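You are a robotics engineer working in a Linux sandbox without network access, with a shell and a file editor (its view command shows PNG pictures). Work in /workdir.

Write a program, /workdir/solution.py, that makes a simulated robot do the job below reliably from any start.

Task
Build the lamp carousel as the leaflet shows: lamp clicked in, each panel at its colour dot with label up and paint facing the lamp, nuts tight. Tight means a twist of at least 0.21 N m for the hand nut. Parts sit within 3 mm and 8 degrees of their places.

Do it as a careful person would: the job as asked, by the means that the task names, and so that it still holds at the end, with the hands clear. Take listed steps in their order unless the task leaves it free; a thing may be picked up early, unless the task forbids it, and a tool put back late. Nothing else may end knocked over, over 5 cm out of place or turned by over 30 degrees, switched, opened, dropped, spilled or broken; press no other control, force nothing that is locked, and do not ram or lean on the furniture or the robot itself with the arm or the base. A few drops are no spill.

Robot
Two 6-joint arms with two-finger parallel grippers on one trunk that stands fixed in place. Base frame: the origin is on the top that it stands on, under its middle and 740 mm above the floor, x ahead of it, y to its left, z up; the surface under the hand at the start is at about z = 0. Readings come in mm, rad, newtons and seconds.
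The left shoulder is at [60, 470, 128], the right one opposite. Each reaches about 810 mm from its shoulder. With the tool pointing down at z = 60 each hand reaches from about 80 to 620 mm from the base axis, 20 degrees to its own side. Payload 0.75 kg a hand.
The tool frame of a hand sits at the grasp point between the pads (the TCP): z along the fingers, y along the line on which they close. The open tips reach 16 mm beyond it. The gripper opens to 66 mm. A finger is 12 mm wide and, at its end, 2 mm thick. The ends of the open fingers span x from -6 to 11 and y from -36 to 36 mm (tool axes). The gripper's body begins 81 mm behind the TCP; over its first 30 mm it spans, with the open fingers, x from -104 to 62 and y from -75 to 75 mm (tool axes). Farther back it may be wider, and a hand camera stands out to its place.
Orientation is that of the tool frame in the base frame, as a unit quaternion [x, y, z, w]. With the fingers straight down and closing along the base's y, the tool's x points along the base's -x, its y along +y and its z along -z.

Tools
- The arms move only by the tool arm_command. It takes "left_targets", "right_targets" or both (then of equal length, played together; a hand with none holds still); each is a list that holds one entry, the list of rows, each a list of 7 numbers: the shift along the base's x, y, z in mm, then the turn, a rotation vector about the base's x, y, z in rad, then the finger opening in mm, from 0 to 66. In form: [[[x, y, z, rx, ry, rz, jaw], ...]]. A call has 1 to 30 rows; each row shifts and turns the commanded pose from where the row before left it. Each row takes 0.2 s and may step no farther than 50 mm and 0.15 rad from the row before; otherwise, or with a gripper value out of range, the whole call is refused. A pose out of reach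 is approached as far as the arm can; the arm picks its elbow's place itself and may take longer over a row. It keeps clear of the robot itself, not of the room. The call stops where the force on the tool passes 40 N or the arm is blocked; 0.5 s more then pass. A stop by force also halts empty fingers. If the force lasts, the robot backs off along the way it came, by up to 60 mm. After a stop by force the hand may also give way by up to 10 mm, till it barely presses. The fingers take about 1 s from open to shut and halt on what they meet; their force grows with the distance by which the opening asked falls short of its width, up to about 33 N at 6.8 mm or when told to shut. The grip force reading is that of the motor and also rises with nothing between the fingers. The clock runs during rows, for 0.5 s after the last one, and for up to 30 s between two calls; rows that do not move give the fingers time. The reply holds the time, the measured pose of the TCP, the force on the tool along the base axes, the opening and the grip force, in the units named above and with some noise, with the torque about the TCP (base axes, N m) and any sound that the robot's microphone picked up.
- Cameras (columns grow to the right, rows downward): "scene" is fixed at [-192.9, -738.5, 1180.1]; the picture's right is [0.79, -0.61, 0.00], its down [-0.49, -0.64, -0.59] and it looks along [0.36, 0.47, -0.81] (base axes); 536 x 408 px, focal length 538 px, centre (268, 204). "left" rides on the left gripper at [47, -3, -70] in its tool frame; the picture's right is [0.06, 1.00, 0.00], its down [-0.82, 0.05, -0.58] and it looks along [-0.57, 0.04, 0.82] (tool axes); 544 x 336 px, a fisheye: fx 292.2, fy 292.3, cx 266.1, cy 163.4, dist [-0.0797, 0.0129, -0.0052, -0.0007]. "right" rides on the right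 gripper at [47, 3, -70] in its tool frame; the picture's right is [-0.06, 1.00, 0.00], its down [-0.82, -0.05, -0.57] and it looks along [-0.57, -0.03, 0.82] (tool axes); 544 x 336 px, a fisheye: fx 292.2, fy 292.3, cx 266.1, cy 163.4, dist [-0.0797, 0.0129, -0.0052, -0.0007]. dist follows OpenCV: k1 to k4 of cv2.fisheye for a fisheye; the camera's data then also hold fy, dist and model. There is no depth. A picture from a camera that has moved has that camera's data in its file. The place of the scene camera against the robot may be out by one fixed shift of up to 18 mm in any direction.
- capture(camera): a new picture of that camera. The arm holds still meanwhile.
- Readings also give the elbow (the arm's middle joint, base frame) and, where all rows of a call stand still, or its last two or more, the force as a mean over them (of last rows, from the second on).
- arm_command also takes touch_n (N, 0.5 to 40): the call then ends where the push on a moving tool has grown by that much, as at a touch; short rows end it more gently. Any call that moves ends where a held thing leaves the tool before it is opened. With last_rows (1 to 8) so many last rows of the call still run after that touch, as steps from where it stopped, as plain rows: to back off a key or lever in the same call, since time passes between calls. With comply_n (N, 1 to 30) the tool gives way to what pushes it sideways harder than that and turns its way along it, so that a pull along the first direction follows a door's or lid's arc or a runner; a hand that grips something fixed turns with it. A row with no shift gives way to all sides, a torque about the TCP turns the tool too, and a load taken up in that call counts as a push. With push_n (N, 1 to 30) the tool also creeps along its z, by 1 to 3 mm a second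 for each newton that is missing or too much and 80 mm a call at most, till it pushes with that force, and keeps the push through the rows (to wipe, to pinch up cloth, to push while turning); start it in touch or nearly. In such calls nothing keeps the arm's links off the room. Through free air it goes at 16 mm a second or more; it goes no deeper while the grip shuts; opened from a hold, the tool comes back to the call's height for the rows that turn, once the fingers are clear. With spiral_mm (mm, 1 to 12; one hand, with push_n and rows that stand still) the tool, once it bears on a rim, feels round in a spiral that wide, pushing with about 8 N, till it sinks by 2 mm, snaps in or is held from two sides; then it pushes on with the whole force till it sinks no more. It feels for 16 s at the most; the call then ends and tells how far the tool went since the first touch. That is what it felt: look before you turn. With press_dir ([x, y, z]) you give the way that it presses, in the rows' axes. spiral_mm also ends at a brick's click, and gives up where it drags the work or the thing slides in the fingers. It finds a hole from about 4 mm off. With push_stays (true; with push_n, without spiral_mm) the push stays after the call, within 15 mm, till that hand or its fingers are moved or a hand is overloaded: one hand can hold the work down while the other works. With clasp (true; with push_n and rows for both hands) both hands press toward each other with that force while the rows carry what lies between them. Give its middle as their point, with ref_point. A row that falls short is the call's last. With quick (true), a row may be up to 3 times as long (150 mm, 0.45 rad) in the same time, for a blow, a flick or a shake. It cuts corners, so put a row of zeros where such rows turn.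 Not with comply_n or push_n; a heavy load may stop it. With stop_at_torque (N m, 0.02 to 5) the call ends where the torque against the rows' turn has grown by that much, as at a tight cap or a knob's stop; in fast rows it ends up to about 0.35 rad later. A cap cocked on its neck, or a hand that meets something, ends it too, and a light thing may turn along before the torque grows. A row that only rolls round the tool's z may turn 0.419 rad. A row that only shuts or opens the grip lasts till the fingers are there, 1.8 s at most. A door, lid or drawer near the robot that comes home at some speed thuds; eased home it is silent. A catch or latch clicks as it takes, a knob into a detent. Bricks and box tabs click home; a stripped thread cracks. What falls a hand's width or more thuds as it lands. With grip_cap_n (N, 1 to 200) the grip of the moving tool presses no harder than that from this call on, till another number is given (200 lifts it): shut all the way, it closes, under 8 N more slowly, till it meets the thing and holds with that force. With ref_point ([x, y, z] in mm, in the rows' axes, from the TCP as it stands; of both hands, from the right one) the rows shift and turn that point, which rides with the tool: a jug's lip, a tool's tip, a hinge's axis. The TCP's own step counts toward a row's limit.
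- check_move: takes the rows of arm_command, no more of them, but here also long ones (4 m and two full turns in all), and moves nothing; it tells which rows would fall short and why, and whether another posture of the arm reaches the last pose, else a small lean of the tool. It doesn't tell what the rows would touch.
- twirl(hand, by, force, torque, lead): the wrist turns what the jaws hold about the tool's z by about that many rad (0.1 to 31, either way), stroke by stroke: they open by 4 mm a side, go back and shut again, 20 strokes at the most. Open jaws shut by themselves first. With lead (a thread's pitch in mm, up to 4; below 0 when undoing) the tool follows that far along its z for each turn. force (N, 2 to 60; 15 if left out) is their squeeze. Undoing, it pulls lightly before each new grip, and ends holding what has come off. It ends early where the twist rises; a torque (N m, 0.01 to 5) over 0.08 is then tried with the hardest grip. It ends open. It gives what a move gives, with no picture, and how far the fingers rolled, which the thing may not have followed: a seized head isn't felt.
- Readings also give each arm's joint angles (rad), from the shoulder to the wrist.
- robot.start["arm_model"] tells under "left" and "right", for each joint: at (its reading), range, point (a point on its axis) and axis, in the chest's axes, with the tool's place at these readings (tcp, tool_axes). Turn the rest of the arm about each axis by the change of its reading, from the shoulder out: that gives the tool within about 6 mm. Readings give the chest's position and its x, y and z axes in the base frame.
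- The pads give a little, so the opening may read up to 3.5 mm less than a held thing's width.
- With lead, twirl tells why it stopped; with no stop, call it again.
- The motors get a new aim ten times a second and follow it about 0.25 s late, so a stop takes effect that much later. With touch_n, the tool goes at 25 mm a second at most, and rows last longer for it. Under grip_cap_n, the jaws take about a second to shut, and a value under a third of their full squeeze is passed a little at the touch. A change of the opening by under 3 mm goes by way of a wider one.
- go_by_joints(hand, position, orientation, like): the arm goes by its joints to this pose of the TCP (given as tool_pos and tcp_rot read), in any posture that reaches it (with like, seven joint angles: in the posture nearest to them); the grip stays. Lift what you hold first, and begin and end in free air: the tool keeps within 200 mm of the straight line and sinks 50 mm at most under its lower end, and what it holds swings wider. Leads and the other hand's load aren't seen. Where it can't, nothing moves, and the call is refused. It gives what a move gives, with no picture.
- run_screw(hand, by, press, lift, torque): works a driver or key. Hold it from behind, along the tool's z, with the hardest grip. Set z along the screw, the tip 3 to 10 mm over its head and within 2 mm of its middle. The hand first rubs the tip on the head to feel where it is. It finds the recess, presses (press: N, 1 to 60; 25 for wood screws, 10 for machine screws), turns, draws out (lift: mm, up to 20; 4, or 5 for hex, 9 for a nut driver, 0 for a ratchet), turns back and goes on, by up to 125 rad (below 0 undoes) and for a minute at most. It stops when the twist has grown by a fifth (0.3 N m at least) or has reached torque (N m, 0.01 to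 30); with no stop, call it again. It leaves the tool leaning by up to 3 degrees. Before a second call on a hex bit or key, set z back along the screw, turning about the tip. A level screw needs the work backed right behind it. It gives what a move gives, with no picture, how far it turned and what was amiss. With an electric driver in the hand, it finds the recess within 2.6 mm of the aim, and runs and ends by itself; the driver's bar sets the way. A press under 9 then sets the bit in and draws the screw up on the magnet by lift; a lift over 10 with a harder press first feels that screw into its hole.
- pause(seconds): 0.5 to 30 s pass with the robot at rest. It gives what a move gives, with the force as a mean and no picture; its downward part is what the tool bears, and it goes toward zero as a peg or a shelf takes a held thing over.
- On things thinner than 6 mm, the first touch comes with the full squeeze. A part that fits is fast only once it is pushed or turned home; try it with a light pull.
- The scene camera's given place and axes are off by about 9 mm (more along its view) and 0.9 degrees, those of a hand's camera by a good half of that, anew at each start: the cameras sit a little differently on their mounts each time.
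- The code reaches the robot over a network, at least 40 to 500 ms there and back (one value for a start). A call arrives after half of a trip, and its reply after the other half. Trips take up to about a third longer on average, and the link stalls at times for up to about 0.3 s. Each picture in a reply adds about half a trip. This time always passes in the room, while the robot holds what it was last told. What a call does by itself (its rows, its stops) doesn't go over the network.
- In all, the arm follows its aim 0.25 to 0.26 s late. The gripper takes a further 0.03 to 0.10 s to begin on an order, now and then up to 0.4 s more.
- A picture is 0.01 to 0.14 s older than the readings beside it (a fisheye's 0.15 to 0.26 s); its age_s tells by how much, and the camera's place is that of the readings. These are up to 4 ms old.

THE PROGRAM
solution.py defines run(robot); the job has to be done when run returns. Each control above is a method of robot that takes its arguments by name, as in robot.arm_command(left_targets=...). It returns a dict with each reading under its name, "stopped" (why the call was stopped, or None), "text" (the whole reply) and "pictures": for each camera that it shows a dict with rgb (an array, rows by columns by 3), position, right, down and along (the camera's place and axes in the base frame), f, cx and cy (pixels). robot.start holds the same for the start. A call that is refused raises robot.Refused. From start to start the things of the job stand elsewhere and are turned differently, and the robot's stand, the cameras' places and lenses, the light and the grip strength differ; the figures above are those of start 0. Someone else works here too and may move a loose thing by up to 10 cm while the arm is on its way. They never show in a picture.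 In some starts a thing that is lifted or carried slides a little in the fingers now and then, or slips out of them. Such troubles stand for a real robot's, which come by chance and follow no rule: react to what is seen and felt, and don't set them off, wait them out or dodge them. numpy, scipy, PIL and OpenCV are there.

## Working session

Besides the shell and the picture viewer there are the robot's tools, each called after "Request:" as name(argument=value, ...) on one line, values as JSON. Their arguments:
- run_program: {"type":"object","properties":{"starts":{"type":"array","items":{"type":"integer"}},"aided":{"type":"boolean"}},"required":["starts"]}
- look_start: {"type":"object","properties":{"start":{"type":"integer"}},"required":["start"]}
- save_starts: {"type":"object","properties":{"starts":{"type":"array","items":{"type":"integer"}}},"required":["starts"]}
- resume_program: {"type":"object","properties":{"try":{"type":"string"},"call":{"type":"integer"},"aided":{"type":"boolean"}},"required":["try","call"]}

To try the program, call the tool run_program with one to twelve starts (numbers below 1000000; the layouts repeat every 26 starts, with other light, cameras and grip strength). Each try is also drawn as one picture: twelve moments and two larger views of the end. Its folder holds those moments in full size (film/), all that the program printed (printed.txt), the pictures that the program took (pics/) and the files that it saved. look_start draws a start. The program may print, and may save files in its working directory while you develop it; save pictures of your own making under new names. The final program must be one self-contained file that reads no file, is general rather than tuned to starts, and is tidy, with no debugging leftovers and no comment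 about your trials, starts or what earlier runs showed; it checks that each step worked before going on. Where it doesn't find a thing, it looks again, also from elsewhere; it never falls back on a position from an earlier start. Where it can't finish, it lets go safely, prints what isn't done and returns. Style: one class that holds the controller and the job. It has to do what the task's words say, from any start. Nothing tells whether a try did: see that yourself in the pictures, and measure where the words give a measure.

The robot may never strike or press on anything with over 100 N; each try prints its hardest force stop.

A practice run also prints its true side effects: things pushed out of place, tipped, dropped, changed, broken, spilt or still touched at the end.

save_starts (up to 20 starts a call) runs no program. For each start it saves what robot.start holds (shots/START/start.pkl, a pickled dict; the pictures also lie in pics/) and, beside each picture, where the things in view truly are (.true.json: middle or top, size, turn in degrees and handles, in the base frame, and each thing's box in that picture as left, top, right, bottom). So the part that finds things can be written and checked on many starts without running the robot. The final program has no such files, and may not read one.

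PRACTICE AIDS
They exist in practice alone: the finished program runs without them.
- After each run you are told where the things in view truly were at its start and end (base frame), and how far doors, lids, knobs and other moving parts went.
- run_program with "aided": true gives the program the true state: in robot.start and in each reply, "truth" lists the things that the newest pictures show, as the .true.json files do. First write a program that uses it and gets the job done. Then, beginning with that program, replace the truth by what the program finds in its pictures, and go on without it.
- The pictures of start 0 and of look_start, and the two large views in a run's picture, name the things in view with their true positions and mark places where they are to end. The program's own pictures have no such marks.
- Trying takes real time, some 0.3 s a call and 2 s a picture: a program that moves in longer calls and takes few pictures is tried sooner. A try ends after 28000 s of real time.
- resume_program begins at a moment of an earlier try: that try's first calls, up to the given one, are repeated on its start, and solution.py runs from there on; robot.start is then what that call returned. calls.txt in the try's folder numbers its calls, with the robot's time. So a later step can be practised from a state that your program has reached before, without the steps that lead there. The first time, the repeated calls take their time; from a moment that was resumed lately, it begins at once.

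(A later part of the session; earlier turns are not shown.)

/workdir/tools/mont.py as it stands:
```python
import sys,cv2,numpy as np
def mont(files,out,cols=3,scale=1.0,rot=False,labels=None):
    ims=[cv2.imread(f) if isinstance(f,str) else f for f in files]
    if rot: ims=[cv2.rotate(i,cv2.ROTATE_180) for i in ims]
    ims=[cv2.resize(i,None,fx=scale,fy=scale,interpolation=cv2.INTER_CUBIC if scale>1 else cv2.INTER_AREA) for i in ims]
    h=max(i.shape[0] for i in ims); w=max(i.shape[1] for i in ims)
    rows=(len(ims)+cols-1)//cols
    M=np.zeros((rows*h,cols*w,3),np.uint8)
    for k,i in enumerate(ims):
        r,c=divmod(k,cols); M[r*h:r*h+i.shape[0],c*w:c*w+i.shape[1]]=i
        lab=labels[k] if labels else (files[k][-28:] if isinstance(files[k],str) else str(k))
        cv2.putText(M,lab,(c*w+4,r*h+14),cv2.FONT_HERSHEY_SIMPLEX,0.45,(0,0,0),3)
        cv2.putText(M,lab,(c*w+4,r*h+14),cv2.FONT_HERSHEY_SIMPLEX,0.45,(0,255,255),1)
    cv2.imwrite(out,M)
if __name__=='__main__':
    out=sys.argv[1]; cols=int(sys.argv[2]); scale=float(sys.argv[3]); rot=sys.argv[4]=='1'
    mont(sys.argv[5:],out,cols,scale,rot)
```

View /workdir/tmp/m.png

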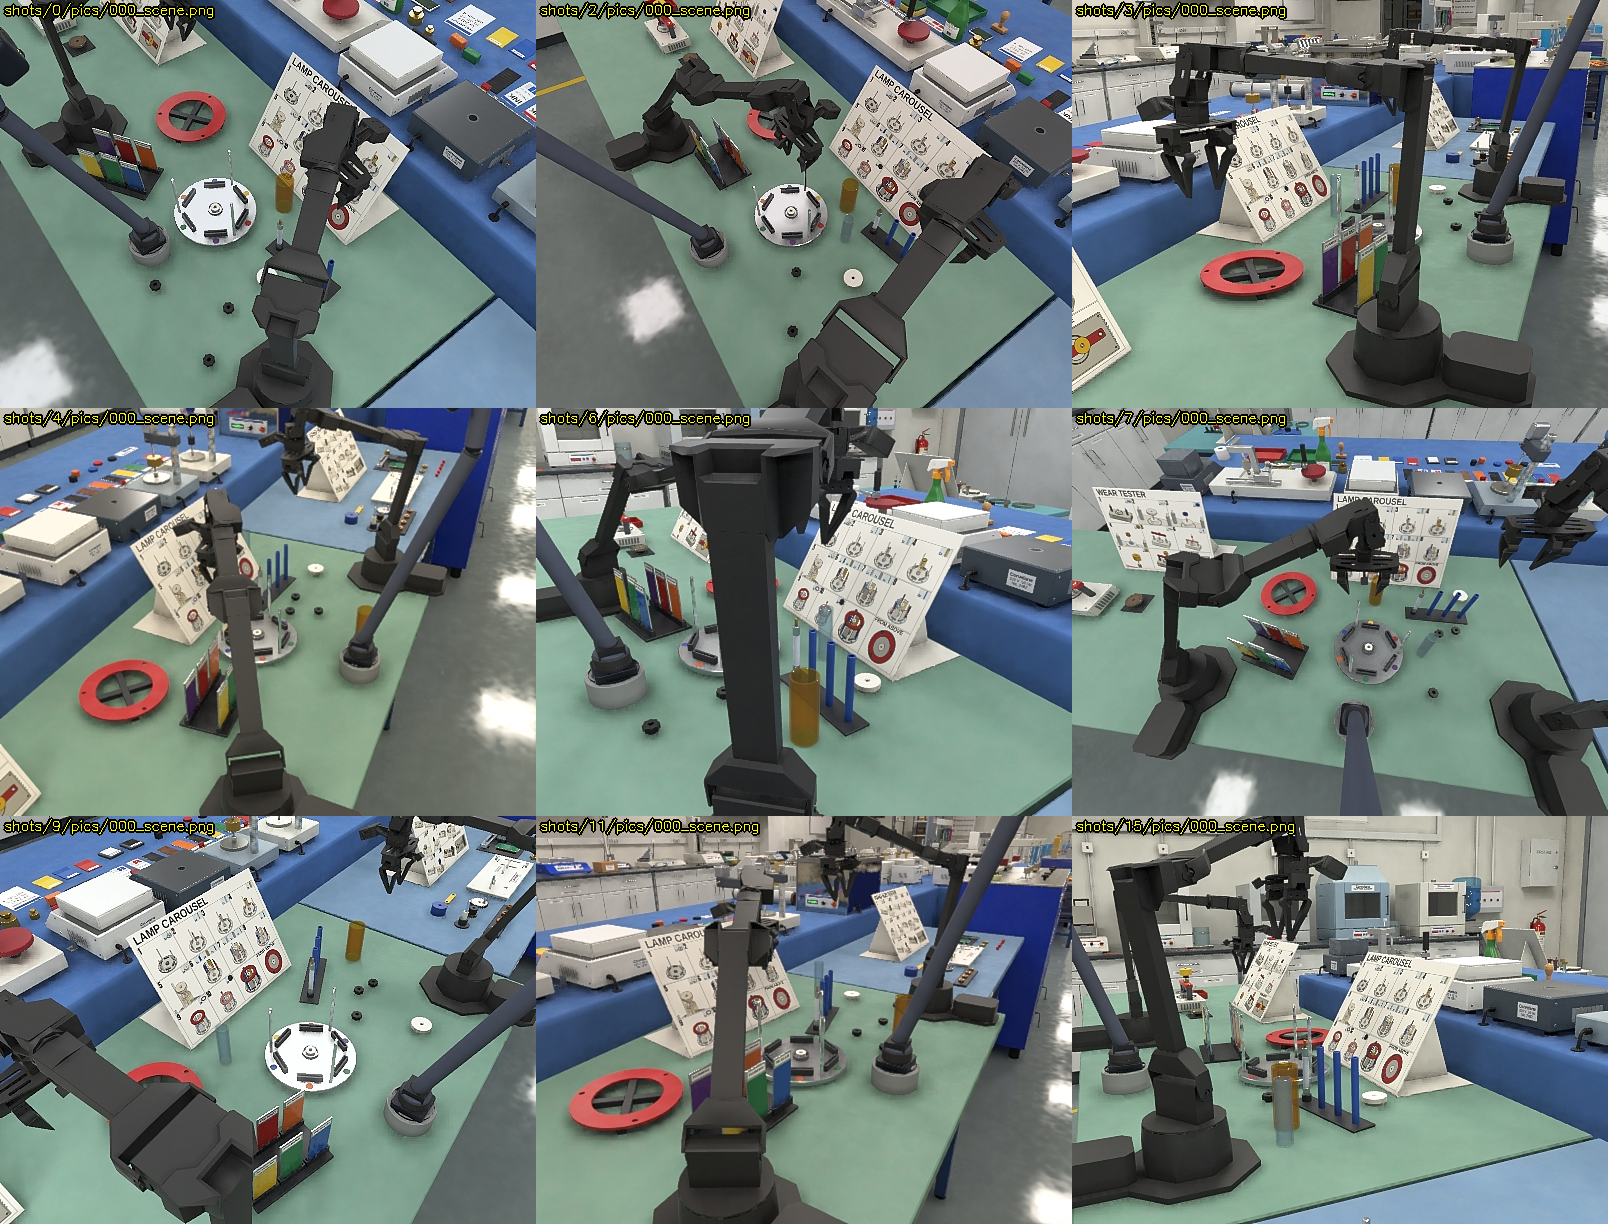

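View /workdir/tmp/m2.png

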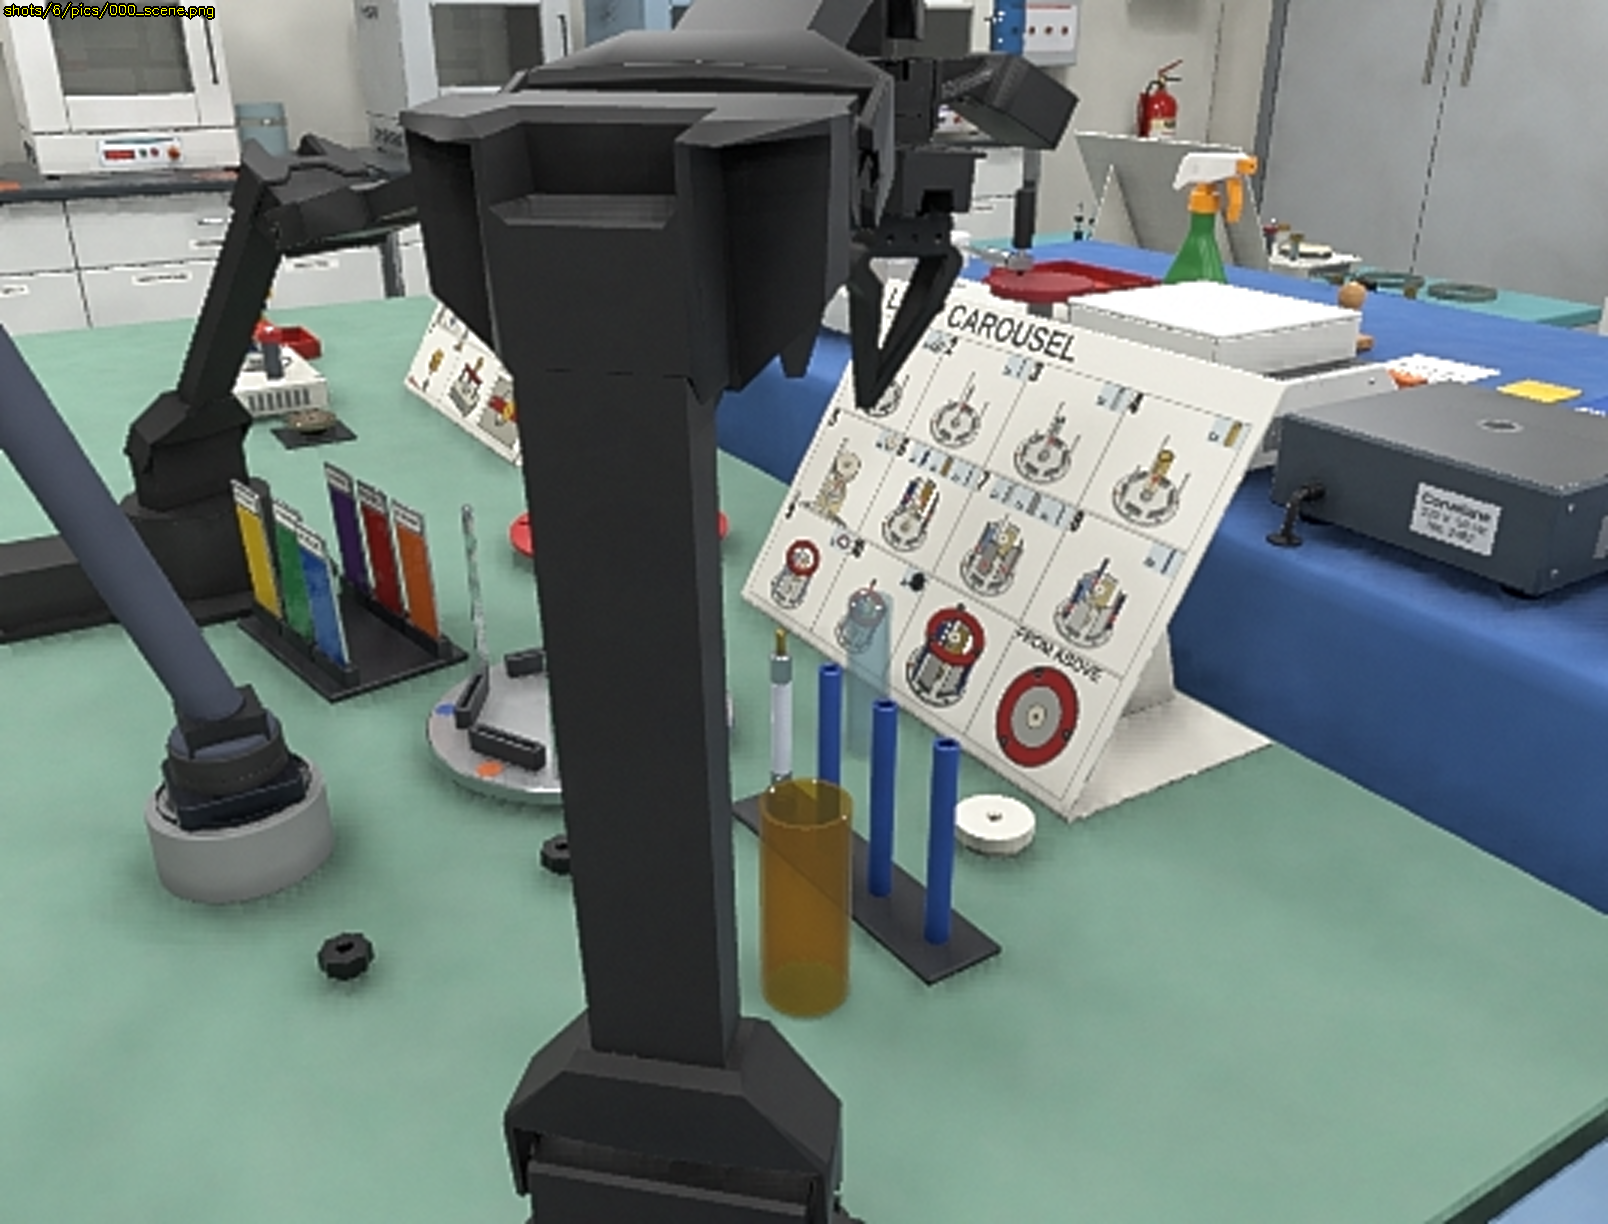

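```bash
cd /workdir; cat > tools/geo.py <<'E'
import numpy as np, json, cv2
def load(png):
    d=json.load(open(png[:-4]+'.json'))
    d={k:(np.array(v,float) if isinstance(v,list) else v) for k,v in d.items()}
    d['rgb']=cv2.imread(png)[:,:,::-1].copy()
    return d
def Rc(c): return np.array([c['right'],c['down'],c['along']],float)
def project(c,P):
    q=(np.asarray(P,float)-c['position'])@Rc(c).T
    if c.get('model')=='fisheye':
        r=np.hypot(q[...,0],q[...,1]); th=np.arctan2(r,q[...,2]); k=c['dist']; t2=th*th
        td=th*(1+t2*(k[0]+t2*(k[1]+t2*(k[2]+t2*k[3]))))
        s=td/np.maximum(r,1e-9)
        return np.stack([c['cx']+c['f']*q[...,0]*s,c['cy']+c['fy']*q[...,1]*s],-1)
    return np.stack([c['cx']+c['f']*q[...,0]/q[...,2],c['cy']+c['f']*q[...,1]/q[...,2]],-1)
def ray(c,uv):
    uv=np.asarray(uv,float)
    x=(uv[...,0]-c['cx'])/c['f']; y=(uv[...,1]-c['cy'])/c.get('fy',c['f'])
    if c.get('model')=='fisheye':
        td=np.hypot(x,y); th=td.copy(); k=c['dist']
        for _ in range(8):
            t2=th*th
            th=th-(th*(1+t2*(k[0]+t2*(k[1]+t2*(k[2]+t2*k[3]))))-td)/(1+t2*(3*k[0]+t2*(5*k[1]+t2*(7*k[2]+9*t2*k[3]))))
        s=np.sin(th)/np.maximum(td,1e-9); d=np.stack([x*s,y*s,np.cos(th)],-1)
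    else:
        d=np.stack([x,y,np.ones_like(x)],-1); d/=np.linalg.norm(d,axis=-1,keepdims=True)
    return d@Rc(c)
def onz(c,uv,z=0):
    d=ray(c,uv); return c['position']+d*((z-c['position'][2])/d[...,2])[...,None]
def ortho(c,x0,x1,y0,y1,z=0,res=1.0):
    xs=np.arange(x1,x0,-res); ys=np.arange(y1,y0,-res)
    X,Y=np.meshgrid(xs,ys,indexing='ij')
    uv=project(c,np.stack([X,Y,np.full_like(X,z)],-1)).astype(np.float32)
    return cv2.remap(c['rgb'],uv[...,0],uv[...,1],cv2.INTER_CUBIC)
E
cat > tmp/a.py <<'E'
import sys; sys.path.insert(0,'tools')
from geo import *; from mont import mont
ims=[]
for s in [0,2,7,9,17,10]:
    c=load(f'shots/{s}/pics/000_scene.png')
    o=ortho(c,-200,800,-700,700,0,2)[:,:,::-1].copy()
    for x in range(-200,800,100):
        cv2.line(o,(0,(800-x)//2),(700,(800-x)//2),(255,255,255) if x else (0,0,255),1); cv2.putText(o,str(x),(0,(800-x)//2),0,0.4,(0,255,255))
    for y in range(-700,700,100):
        cv2.line(o,((700-y)//2,0),((700-y)//2,500),(255,255,255) if y else (0,0,255),1); cv2.putText(o,str(y),((700-y)//2,495),0,0.4,(0,255,255))
    ims.append(o)
mont(ims,'tmp/m.png',2)
E
python3 tmp/a.py
```

```text
(no output)
```

View /workdir/tmp/m.png

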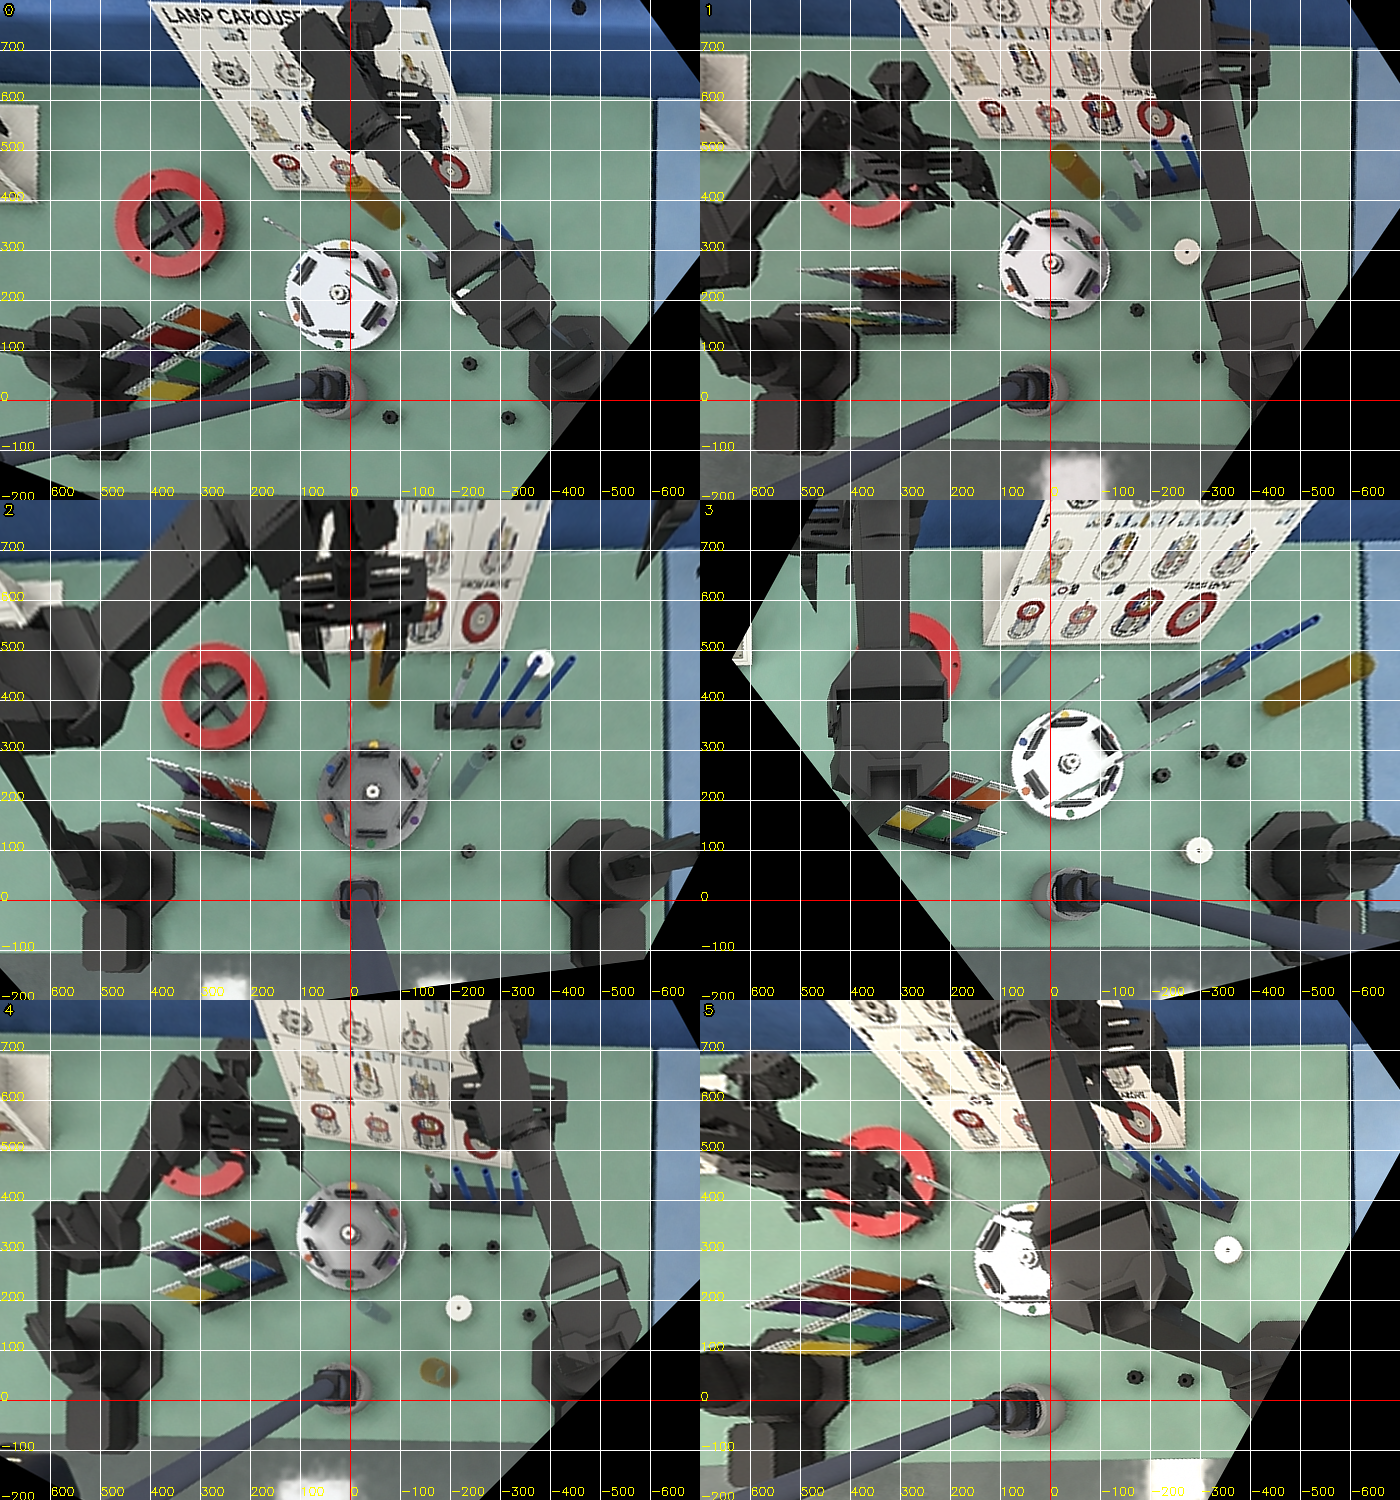

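```bash
cd /workdir; cat > tools/exlib.py <<'E'
import numpy as np, pickle
from scipy.spatial.transform import Rotation as Rot
DOWN=np.array([[-1,0,0],[0,1,0],[0,0,-1.]])
def ori(yaw=0,pitch=0,roll=0):
    return Rot.from_euler('z',yaw,degrees=True).as_matrix()@Rot.from_euler('y',-pitch,degrees=True).as_matrix()@Rot.from_euler('x',roll,degrees=True).as_matrix()@DOWN
class X:
    def __init__(s,robot):
        s.r=robot; s.last=robot.start; s.n=0; s.jaw={h:min(66,robot.start[h+'_width']) for h in('left','right')}; s.log=[]
        s.cmd={h:s.pose(h) for h in('left','right')}
    def pose(s,h): return np.array(s.last[h+'_tool_pos'],float),Rot.from_quat(s.last[h+'_tcp_rot']).as_matrix()
    def call(s,name,**k):
        r=getattr(s.r,name)(**k); s.log.append((name,k,r))
        if 'left_tool_pos' in r: s.last=r
        return r
    def go(s,h,p,R=None,jaw=None,step=30,**k):
        p0,R0=s.cmd[h]
        if R is None: R=R0
        if jaw is not None: s.jaw[h]=jaw
        d=np.array(p,float)-p0; w=Rot.from_matrix(R@R0.T).as_rotvec()
        n=int(max(1,np.ceil(np.linalg.norm(d)/step),np.ceil(np.linalg.norm(w)/0.12)))
        row=[*map(float,d/n),*map(float,w/n),float(s.jaw[h])]
        while n>0:
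            m=min(n,30); n-=m
            r=s.call('arm_command',**{h+'_targets':[[row]*m]},**k)
            if r['stopped']: print('STOP',r['stopped']); break
        s.cmd[h]=(np.array(p,float),R)
        q,Q=s.pose(h)
        print(h,'go',np.round(p,1),'err',np.round(q-p,1),np.round(np.degrees(Rot.from_matrix(Q@R.T).as_rotvec()),2),'F',r[h+'_contact_force'],'w',r[h+'_width'],'t',r['time_s'],list(r.get('pictures',{})))
        return r
    def cap(s,c):
        return s.call('capture',camera=c)
    def save(s): pickle.dump(s.log,open('log.pkl','wb'))
E
cat > tmp/job.py <<'E'
def run(robot):
    x=X(robot)
    r=x.go('left',[290,0,300],ori(0,25)); print(r['text']); print({k:v for k,v in r.items() if k not in('text','pictures')})
    r=x.cap('left'); print(r['text']);print(r.keys())
    x.go('left',[380,0,260],ori(0,25)); x.cap('left')
    x.go('left',[290,0,300],ori(0,0)); x.cap('left')
    x.go('left',[200,0,300],ori(0,-20)); x.cap('left')
    x.cap('scene')
    r=x.call('check_move',left_targets=[[[0,0,50,0,0,0,66]]]); print(r)
    x.save()
E
cat tools/exlib.py tmp/job.py > solution.py
```

```text
(no output)
```

Request:
run_program(starts=[10], aided=true)

```text
start 10: the program ran to its end; ended at 7 s after 10 calls; force stops 0; side effects: none; picture: runs/004_start10/film.png
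truly, at the start (base frame, mm): carousel base middle [285.0, 0.0, 77.0], turned -90.0 degrees; red exposure panel middle [210.0, 282.0, 68.0], turned -68.0 degrees; yellow exposure panel middle [116.0, 311.0, 68.0], turned -68.0 degrees; blue exposure panel middle [162.0, 196.0, 68.0], turned -68.0 degrees; orange exposure panel middle [233.0, 225.0, 68.0], turned -68.0 degrees; green exposure panel middle [143.0, 255.0, 68.0], turned -68.0 degrees; purple exposure panel middle [186.0, 339.0, 68.0], turned -68.0 degrees; narrow filter tube middle [458.0, -107.0, 57.0], turned -32.0 degrees; wide filter tube middle [278.0, -231.0, 57.0], turned 157.0 degrees; filter lid middle [297.0, -370.0, 9.0], turned -53.0 degrees; spacer tube middle [423.0, -257.0, 67.0], turned -111.0 degrees; spacer tube middle [404.0, -306.0, 67.0], turned -111.0 degrees; spacer tube middle [386.0, -354.0, 67.0], turned -111.0 degrees; top ring middle [435.0, 285.0, 17.0], turned -89.0 degrees; xenon lamp middle [441.0, -208.0, 69.0], turned -111.0 degrees; hand nut middle [257.0, -155.0, 8.0], turned -57.0 degrees
truly, at the end (base frame, mm): carousel base middle [285.0, 0.0, 77.0], turned -90.0 degrees; red exposure panel middle [210.0, 282.0, 68.0], turned -68.0 degrees; yellow exposure panel middle [116.0, 311.0, 68.0], turned -68.0 degrees; blue exposure panel middle [162.0, 196.0, 68.0], turned -68.0 degrees; orange exposure panel middle [233.0, 225.0, 68.0], turned -68.0 degrees; green exposure panel middle [143.0, 255.0, 68.0], turned -68.0 degrees; purple exposure panel middle [186.0, 339.0, 68.0], turned -68.0 degrees; narrow filter tube middle [458.0, -107.0, 57.0], turned -32.0 degrees; wide filter tube middle [278.0, -231.0, 57.0], turned 157.0 degrees; filter lid middle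 [297.0, -370.0, 9.0], turned -53.0 degrees; spacer tube middle [423.0, -257.0, 67.0], turned -111.0 degrees; spacer tube middle [404.0, -306.0, 67.0], turned -111.0 degrees; spacer tube middle [386.0, -354.0, 67.0], turned -111.0 degrees; top ring middle [435.0, 285.0, 17.0], turned -89.0 degrees; xenon lamp middle [441.0, -208.0, 69.0], turned -111.0 degrees; hand nut middle [257.0, -155.0, 8.0], turned -57.0 degrees
ow 1: the arm is stretched; short by 52.0 mm and 0.0 rad; no clear posture reaches the last pose from here; it does with the tool turned by [-0.524, 0.0, -0.017] rad about the base axes)', 'truth': [{'name': 'carousel base', 'centre': [285.0, 0.0, 77.0], 'size': [216.0, 216.0, 153.0], 'yaw': -90.0, 'tilt': 0, 'foot_top_z': [0.0, 153.0]}, {'name': 'red exposure panel', 'centre': [210.0, 282.0, 68.0], 'size': [50.0, 3.0, 120.0], 'yaw': -68.0, 'tilt': 2, 'foot_top_z': [8.0, 128.0]}, {'name': 'yellow exposure panel', 'centre': [116.0, 311.0, 68.0], 'size': [50.0, 3.0, 120.0], 'yaw': -68.0, 'tilt': 2, 'foot_top_z': [8.0, 128.0]}, {'name': 'blue exposure panel', 'centre': [162.0, 196.0, 68.0], 'size': [50.0, 3.0, 120.0], 'yaw': -68.0, 'tilt': 2, 'foot_top_z': [8.0, 128.0]}, {'name': 'orange exposure panel', 'centre': [233.0, 225.0, 68.0], 'size': [50.0, 3.0, 120.0], 'yaw': -68.0, 'tilt': 2, 'foot_top_z': [8.0, 128.0]}, {'name': 'green exposure panel', 'centre': [143.0, 255.0, 68.0], 'size': [50.0, 3.0, 120.0], 'yaw': -68.0, 'tilt': 2, 'foot_top_z': [8.0, 128.0]}, {'name': 'purple exposure panel', 'centre': [186.0, 339.0, 68.0], 'size': [50.0, 3.0, 120.0], 'yaw': -68.0, 'tilt': 2, 'foot_top_z': [8.0, 128.0]}, {'name': 'narrow filter tube', 'centre': [458.0, -107.0, 57.0], 'size': [30.0, 30.0, 114.0], 'yaw': -32.0, 'tilt': 0, 'foot_top_z': [0.0, 114.0]}, {'name':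 'wide filter tube', 'centre': [278.0, -231.0, 57.0], 'size': [47.0, 47.0, 114.0], 'yaw': 157.0, 'tilt': 0, 'foot_top_z': [0.0, 114.0]}, {'name': 'filter lid', 'centre': [297.0, -370.0, 9.0], 'size': [50.0, 50.0, 17.0], 'yaw': -53.0, 'tilt': 0, 'foot_top_z': [0.0, 17.0]}, {'name': 'spacer tube', 'centre': [423.0, -257.0, 67.0], 'size': [14.0, 14.0, 122.0], 'yaw': -111.0, 'tilt': 0, 'foot_top_z': [6.0, 128.0]}, {'name': 'spacer tube', 'centre': [404.0, -306.0, 67.0], 'size': [14.0, 14.0, 122.0], 'yaw': -111.0, 'tilt': 0, 'foot_top_z': [6.0, 128.0]}, {'name': 'spacer tube', 'centre': [386.0, -354.0, 67.0], 'size': [14.0, 14.0, 122.0], 'yaw': -111.0, 'tilt': 0, 'foot_top_z': [6.0, 128.0]}, {'name': 'top ring', 'centre': [435.0, 285.0, 17.0], 'size': [208.0, 208.0, 6.0], 'yaw': -89.0, 'tilt': 0, 'foot_top_z': [14.0, 20.0]}, {'name': 'xenon lamp', 'centre': [441.0, -208.0, 69.0], 'size': [14.0, 14.0, 126.0], 'yaw': -111.0, 'tilt': 0, 'foot_top_z': [6.0, 132.0]}, {'name': 'hand nut', 'centre': [257.0, -155.0, 8.0], 'size': [28.0, 28.0, 16.0], 'yaw': -57.0, 'tilt': 0, 'foot_top_z': [0.0, 16.0]}], 'pictures': {}}
```

```bash
cd /workdir; ls -R runs/004_start10; cut -c1-900 runs/004_start10/printed.txt; cat runs/004_start10/calls.txt | cut -c1-200; python3 tools/mont.py tmp/m.png 2 1.5 1 runs/004_start10/pics/*left.png
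```

```text
runs/004_start10:
calls.txt
film
film.png
log.pkl
pics
printed.txt
solution.py

runs/004_start10/film:
00_0s.png
01_0s.png
02_6s.png
03_6s.png
04_6s.png
05_6s.png
06_6s.png
07_6s.png
08_6s.png
09_6s.png
10_7s.png
11_7s.png

runs/004_start10/pics:
000_left.json
000_left.png
000_right.json
000_right.png
000_scene.json
000_scene.png
002_left.json
002_left.png
004_left.json
004_left.png
006_left.json
006_left.png
009_left.json
009_left.png
010_scene.json
010_scene.png
left go [290   0 300] err [-1.9  0.5 -6.9] [-0.01  3.44 -0.47] F [-0.9, 1.9, 0.0] w 66.0 t 1.4 []
time_s: 1.4
left_tool_pos: [288.1, 0.5, 293.1]
left_tcp_rot: [0.004, 0.982, -0.001, 0.187]
left_contact_force: [-0.9, 1.9, 0.0]
left_torque: [-0.05, 0.04, 0.0]
left_width: 66.0
left_gripper_force: 0.0
left_joint angles: [1.251, 0.74, 0.0, 0.23, -0.393, 2.014, 1.044]
left_elbow: [137.2, 236.2, 310.6]
left hand out of reach, approached as far as the arm can: row 4 (row 4: the arm is stretched; short by 13.0 mm and 0.052 rad)
right_tool_pos: [423.1, -345.9, 217.5]
right_tcp_rot: [-0.003, 1.0, -0.001, -0.007]
right_contact_force: [1.5, 0.8, 0.6]
right_torque: [-0.01, 0.07, 0.0]
right_width: 66.4
right_gripper_force: 0.0
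right_joint angles: [0.328, 0.091, 0.0, 1.494, 0.002, 1.573, 0.323]
right_elbow: [140.4, -443.5, 422.7]
left joints allow a turn about the tool's z of: [4.014, -1.92]
chest position: [0.0, -0.2, 128.1]
chest axes: [[1.0, 0.0, 0.0], [0.0, 1.0, 0.0], [0.0, 0.0, 1.0]]
{'stopped': None, 'time_s': 1.4, 'left_tool_pos': [288.1, 0.5, 293.1], 'left_tcp_rot': [0.004, 0.982, -0.001, 0.187], 'left_contact_force': [-0.9, 1.9, 0.0], 'left_torque': [-0.05, 0.04, 0.0], 'left_width': 66.0, 'left_gripper_force': 0.0, 'left_joint angles': [1.251, 0.74, 0.0, 0.23, -0.393, 2.014, 1.044], 'left_elbow': [137.2, 236.2, 310.6], 'left hand out of reach, approached as far as the arm can': 'row 4 (row 4: the arm is stretched; short by 13.0 mm and 0.052 rad)', 'right_tool_pos': [423.1, -345.9, 217.5], 'right_tcp_rot': [-0.003, 1.0, -0.001, -0.007], 'right_contact_force': [1.5, 0.8, 0.6], 'right_torque': [-0.01, 0.07, 0.0], 'right_width': 66.4, 'right_gripper_force': 0.0, 'right_joint angles': [0.328, 0.091, 0.0, 1.494, 0.002, 1.573, 0.323], 'right_elbow': [140.4, -443.5, 422.7], "left joints allow a turn about the tool's z of": [4.014, -1.92], 'chest position': [0.0, -0.2, 12
taken
dict_keys(['stopped', 'text', 'taken', 'truth', 'pictures'])
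left go [380   0 260] err [-15.5   3.8  -8.1] [ 0.21  3.44 -0.42] F [-1.4, 2.0, 0.2] w 66.0 t 3.2 []
left go [290   0 300] err [ 69.7   4.3 -47.5] [  0.12 -20.28  -0.69] F [-1.5, 1.3, 0.3] w 66.0 t 4.4 []
left go [200   0 300] err [ 72.2   3.3 -51. ] [  0.41 -20.46  -0.31] F [0.5, 1.6, -0.8] w 66.0 t 6.0 []
{'stopped': None, 'text': 'left hand would fall short: row 1 (row 1: the arm is stretched; short by 52.0 mm and 0.0 rad; no clear posture reaches the last pose from here; it does with the tool turned by [-0.524, 0.0, -0.017] rad about the base axes)', 'left hand would fall short': 'row 1 (row 1: the arm is stretched; short by 52.0 mm and 0.0 rad; no clear posture reaches the last pose from here; it does with the tool turned by [-0.524, 0.0, -0.017] rad about the base axes)', 'truth': [{'name': 'carousel base', 'centre': [285.0, 0.0, 77.0], 'size': [216.0, 216.0, 153.0], 'yaw': -90.0, 'tilt': 0, 'foot_top_z': [0.0, 153.0]}, {'name': 'red exposure panel', 'centre': [210.0, 282.0, 68.0], 'size': [50.0, 3.0, 120.0], 'yaw': -68.0, 'tilt': 2, 'foot_top_z': [8.0, 128.0]}, {'name': 'yellow exposure panel', 'centre': [116.0, 311.0, 68.0], 'size': [50.0, 3.0, 120.0], 'yaw': -68.0, 'tilt': 2, 'foot
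1 1.4 s arm_command
2 1.6 s capture
3 3.2 s arm_command
4 3.4 s capture
5 4.4 s arm_command
6 4.6 s capture
7 6.0 s arm_command
8 6.2 s capture
9 6.5 s capture
10 6.8 s check_move
```

View /workdir/tmp/m.png

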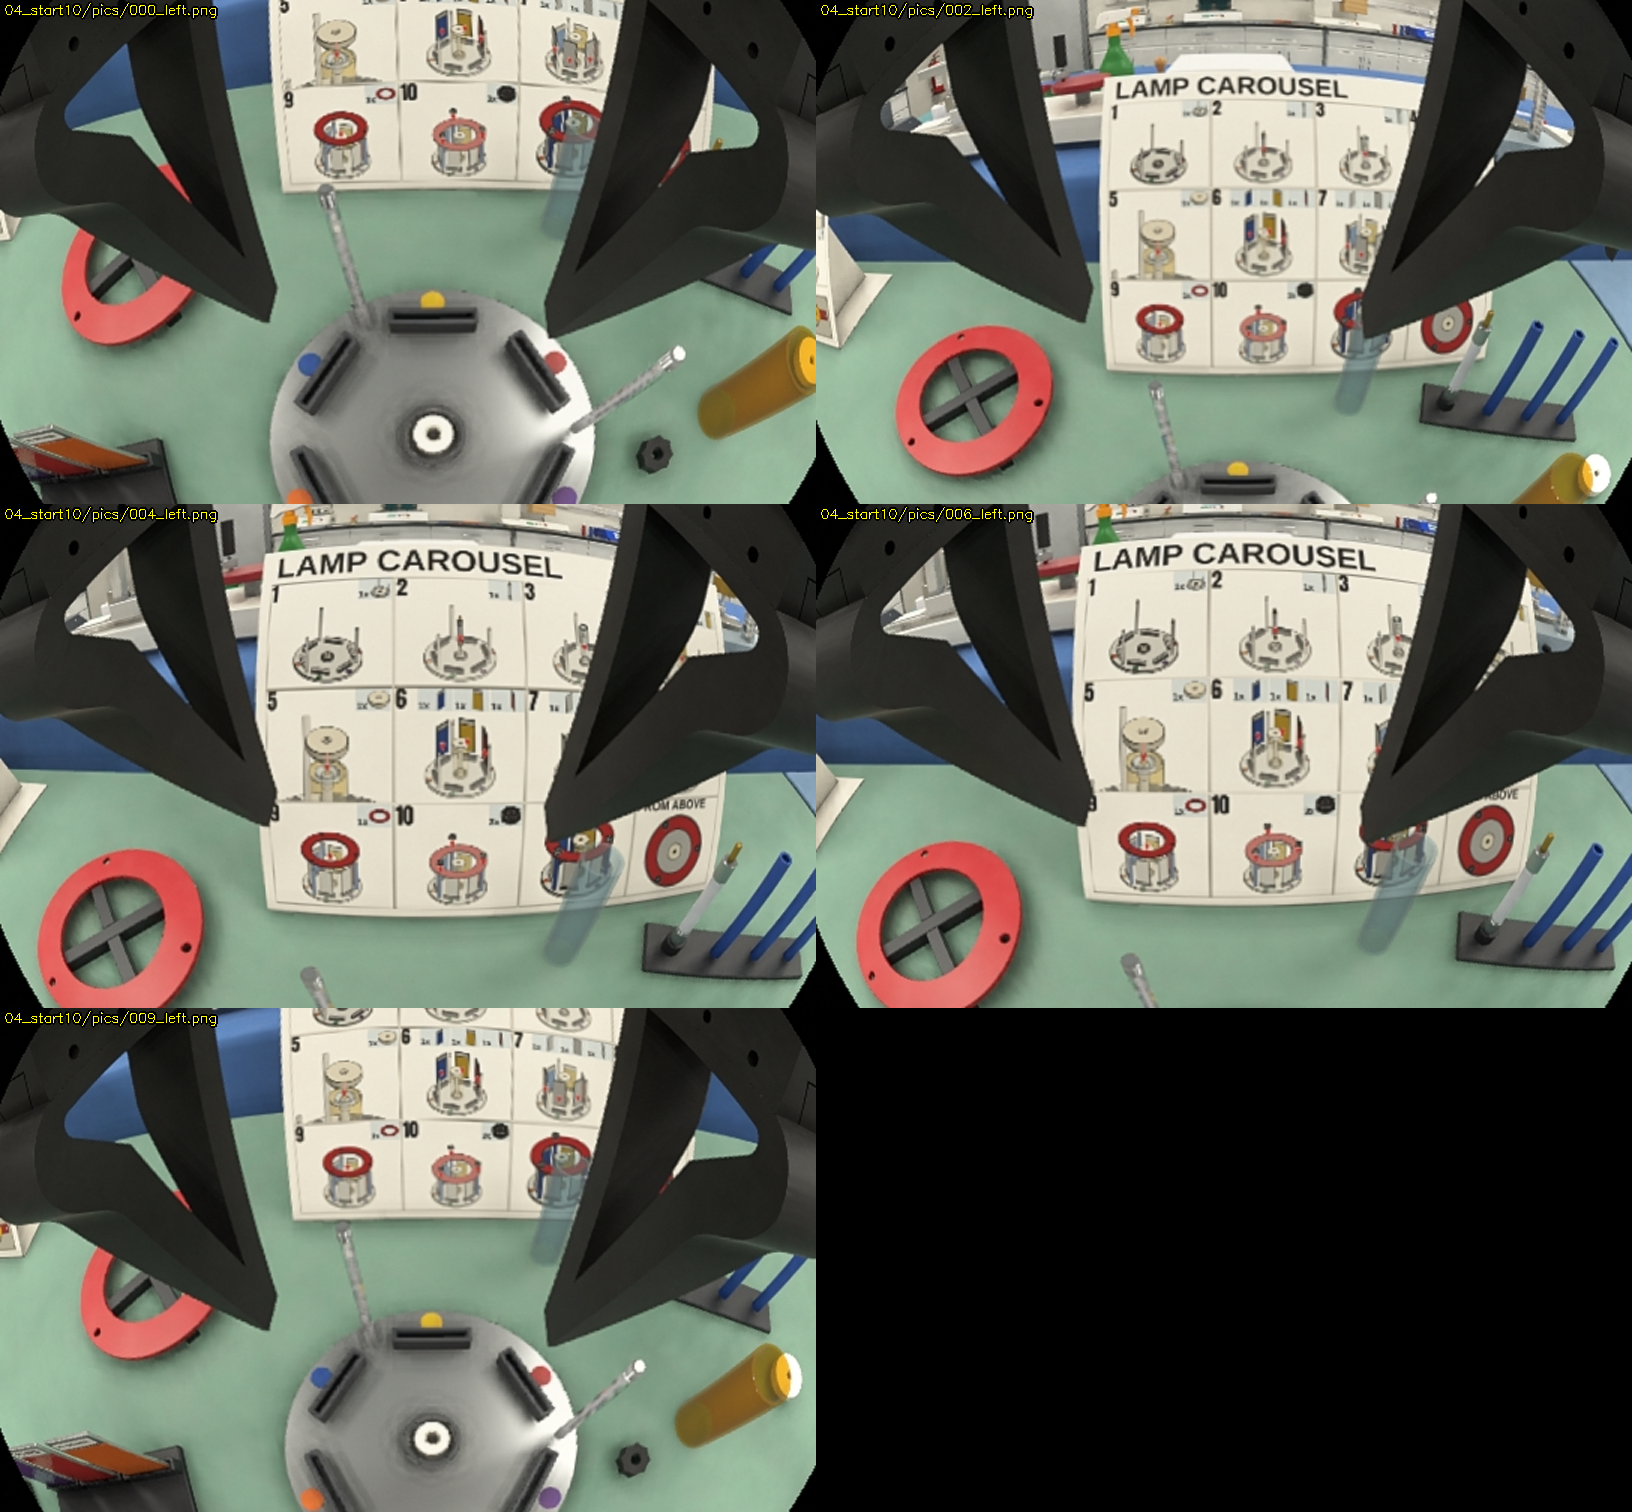

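View /workdir/runs/004_start10/film.png

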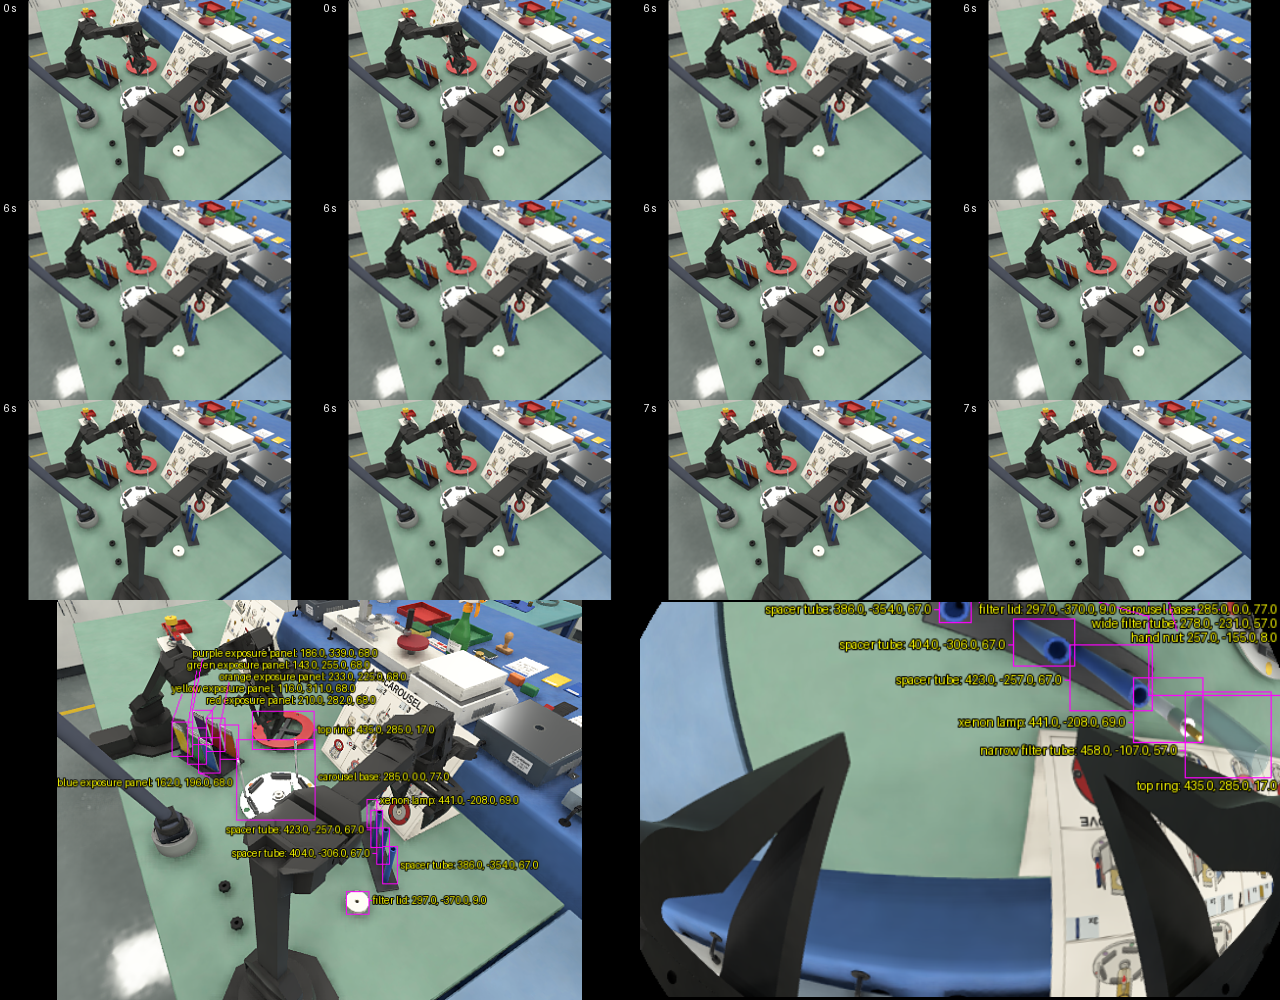

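```bash
cd /workdir; cat > tools/kin.py <<'E'
import numpy as np
from scipy.spatial.transform import Rotation as Rot
def Rx(a): c,s=np.cos(a),np.sin(a); return np.array([[1,0,0],[0,c,-s],[0,s,c]])
def Ry(a): c,s=np.cos(a),np.sin(a); return np.array([[c,0,s],[0,1,0],[-s,0,c]])
def Rz(a): c,s=np.cos(a),np.sin(a); return np.array([[c,-s,0],[s,c,0],[0,0,1]])
SH={'left':np.array([60,470,128.]),'right':np.array([60,-470,128.])}
LO=np.array([-3.054,-1.815,0.035,-3.054,-1.833,-3.054]); HI=np.array([3.054,1.222,3.107,3.054,2.199,3.054])
L1=np.hypot(59.55,300); A1=np.arctan2(59.55,300); L2=300.; L3=199.7
def fk(h,q):
    m=-1 if h=='left' else 1
    R1=Rz(m*q[0]); R2=R1@Ry(q[1]); e=SH[h]+R2@[59.55,0,300]; R3=R2@Ry(q[2]); w=e+R3[:,2]*L2
    R=R3@Rz(m*q[3])@Ry(q[4])@Rz(m*q[5])
    return w+R[:,2]*L3,R,e,w
def ik(h,p,R,flip=False):
    m=-1 if h=='left' else 1
    w=np.asarray(p,float)-R[:,2]*L3-SH[h]; a=np.arctan2(w[1],w[0]); r=np.hypot(w[0],w[1]); d=np.hypot(r,w[2])
    c=(d*d-L1*L1-L2*L2)/(2*L1*L2); b=np.arccos(np.clip(c,-1,1))
    q2=np.arctan2(r,w[2])-np.arctan2(L2*np.sin(b),L1+L2*np.cos(b))-A1; q3=b+A1
    W=(Rz(a)@Ry(q2+q3)).T@R
    s=-1 if flip else 1
    q5=s*np.arccos(np.clip(W[2,2],-1,1)); q4=np.arctan2(s*W[1,2],s*W[0,2]); q6=np.arctan2(s*W[2,1],-s*W[2,0])
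    q=np.array([m*a,q2,q3,m*q4,q5,m*q6])
    return q,L1+L2-d,min((q-LO).min(),(HI-q).min())
E
cat > tmp/a.py <<'E'
import sys; sys.path.insert(0,'tools')
from geo import *; from mont import mont; from kin import *
import pickle
np.set_printoptions(precision=3,suppress=True,linewidth=200)
log=pickle.load(open('runs/004_start10/log.pkl','rb'))
for n,k,r in log:
    if 'left_tool_pos' in r:
      for h in('left','right'):
        q=np.delete(r[h+'_joint angles'],2); p,R,e,w=fk(h,q); Q=Rot.from_quat(r[h+'_tcp_rot']).as_matrix()
        print(h,p-r[h+'_tool_pos'],Rot.from_matrix(R@Q.T).as_rotvec(),ik(h,r[h+'_tool_pos'],Q)[0]-q,ik(h,r[h+'_tool_pos'],Q)[1:])
def tri(obs):
    A=np.zeros((3,3));b=np.zeros(3)
    for c,uv in obs:
        d=ray(c,uv); M=np.eye(3)-np.outer(d,d); A+=M; b+=M@c['position']
    return np.linalg.solve(A,b)
a=load('runs/004_start10/pics/002_left.png'); b=load('runs/004_start10/pics/004_left.png')
f=lambda x,y:(543-x/1.5,335-y/1.5)
print(tri([(a,f(1107-816,78)),(b,f(266,548-504))]),tri([(a,f(1107-816,368)),(b,f(268,908-504))]), onz(a,f(1107-816,368)),onz(b,f(268,908-504)))
E
python3 tmp/a.py
```

```text
left [ 0.109  0.152 -0.004] [ 0.     0.002 -0.   ] [ 0.001 -0.01   0.02  -0.    -0.01   0.005] (np.float64(0.21893845883414542), np.float64(0.19524102691715095))
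right [-0.401 -0.255 -0.087] [-0.001  0.002 -0.001] [-0.    -0.    -0.     0.001 -0.002 -0.001] (np.float64(123.14627343801641), np.float64(0.6282268974887828))
left [ 0.303 -0.203  0.239] [-0.001  0.    -0.   ] [ 0.001 -0.013  0.026  0.    -0.011  0.005] (np.float64(0.2911194742641783), np.float64(0.22295895944821517))
right [-0.201 -0.155  0.013] [ 0.001  0.002 -0.001] [ 0.001 -0.     0.001 -0.001 -0.002 -0.   ] (np.float64(123.28206898918211), np.float64(0.6280168051373907))
left [ 0.394  0.151 -0.45 ] [-0.001  0.001  0.   ] [ 0.001  0.012 -0.026 -0.003  0.013 -0.005] (np.float64(-0.11739147006824169), np.float64(0.1609528369882137))
right [-0.201 -0.155  0.113] [ 0.001  0.    -0.001] [ 0.001  0.001 -0.001 -0.001 -0.    -0.   ] (np.float64(123.0425261653022), np.float64(0.6261027150580245))
left [-0.054  0.219  0.278] [0.001 0.001 0.   ] [ 0.    -0.009  0.02  -0.    -0.012  0.   ] (np.float64(0.46746068623042447), np.float64(0.10563426911142315))
right [-0.101 -0.155  0.213] [ 0.001  0.    -0.001] [ 0.001  0.001  0.    -0.001 -0.001 -0.   ] (np.float64(123.1782019955611), np.float64(0.6265277128441986))
[626.492 136.542 275.628] [491.816 126.062  23.379] [513.018 137.834   0.   ] [507.709 134.298   0.   ]
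```

```bash
cd /workdir; cat > tmp/job.py <<'E'
def run(robot):
    x=X(robot)
    x.go('left',[290,0,230],ori(0,20))
    for y in (75,-25):
        for s in (225,135):
            c=np.array([500+s*0.47,y,s*0.88]); R=ori(0,30 if s>200 else 18)
            d=R@[-0.5,0,0.866]
            cam=c-d*165; p=cam-R@[47,0,-70]
            print(ik('left',p,R))
            if ik('left',p,R)[1]>2: x.go('left',p,R); x.cap('left')
    x.go('left',[350,100,230],ori(0,10))
    x.go('left',[380,300,250],ori(0,0))
    x.go('right',[400,-230,260],ori(0,20))
    for y in (-230,-130):
        for s in (225,135,60):
            c=np.array([500+s*0.47,y,s*0.88]); R=ori(0,30 if s>200 else 18 if s>100 else 0)
            d=R@[-0.5,0,0.866]
            cam=c-d*(165 if s>100 else 210); p=cam-R@[47,0,-70]
            print(ik('right',p,R))
            if ik('right',p,R)[1]>2: x.go('right',p,R); x.cap('right')
    x.go('right',[330,-250,260],ori(0,0))
    for i in range(3): x.go('right',[330,-250,260],ori(0,0))
    for i in range(8): x.go('right',[331+i,-250,260],ori(0,0))
    for i in range(8): x.go('right',[337-i,-250,260],ori(0,0))
    for i in range(8): x.go('right',[330,-249+i,260],ori(0,0))
    for i in range(8): x.go('right',[330,-243-i,260],ori(0,0))
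    for i in range(8): x.go('right',[330,-250,259-i],ori(0,0))
    for i in range(8): x.go('right',[330,-250,253+i],ori(0,0))
    x.save()
E
cat tools/kin.py tools/exlib.py tmp/job.py > solution.py
```

```text
(no output)
```

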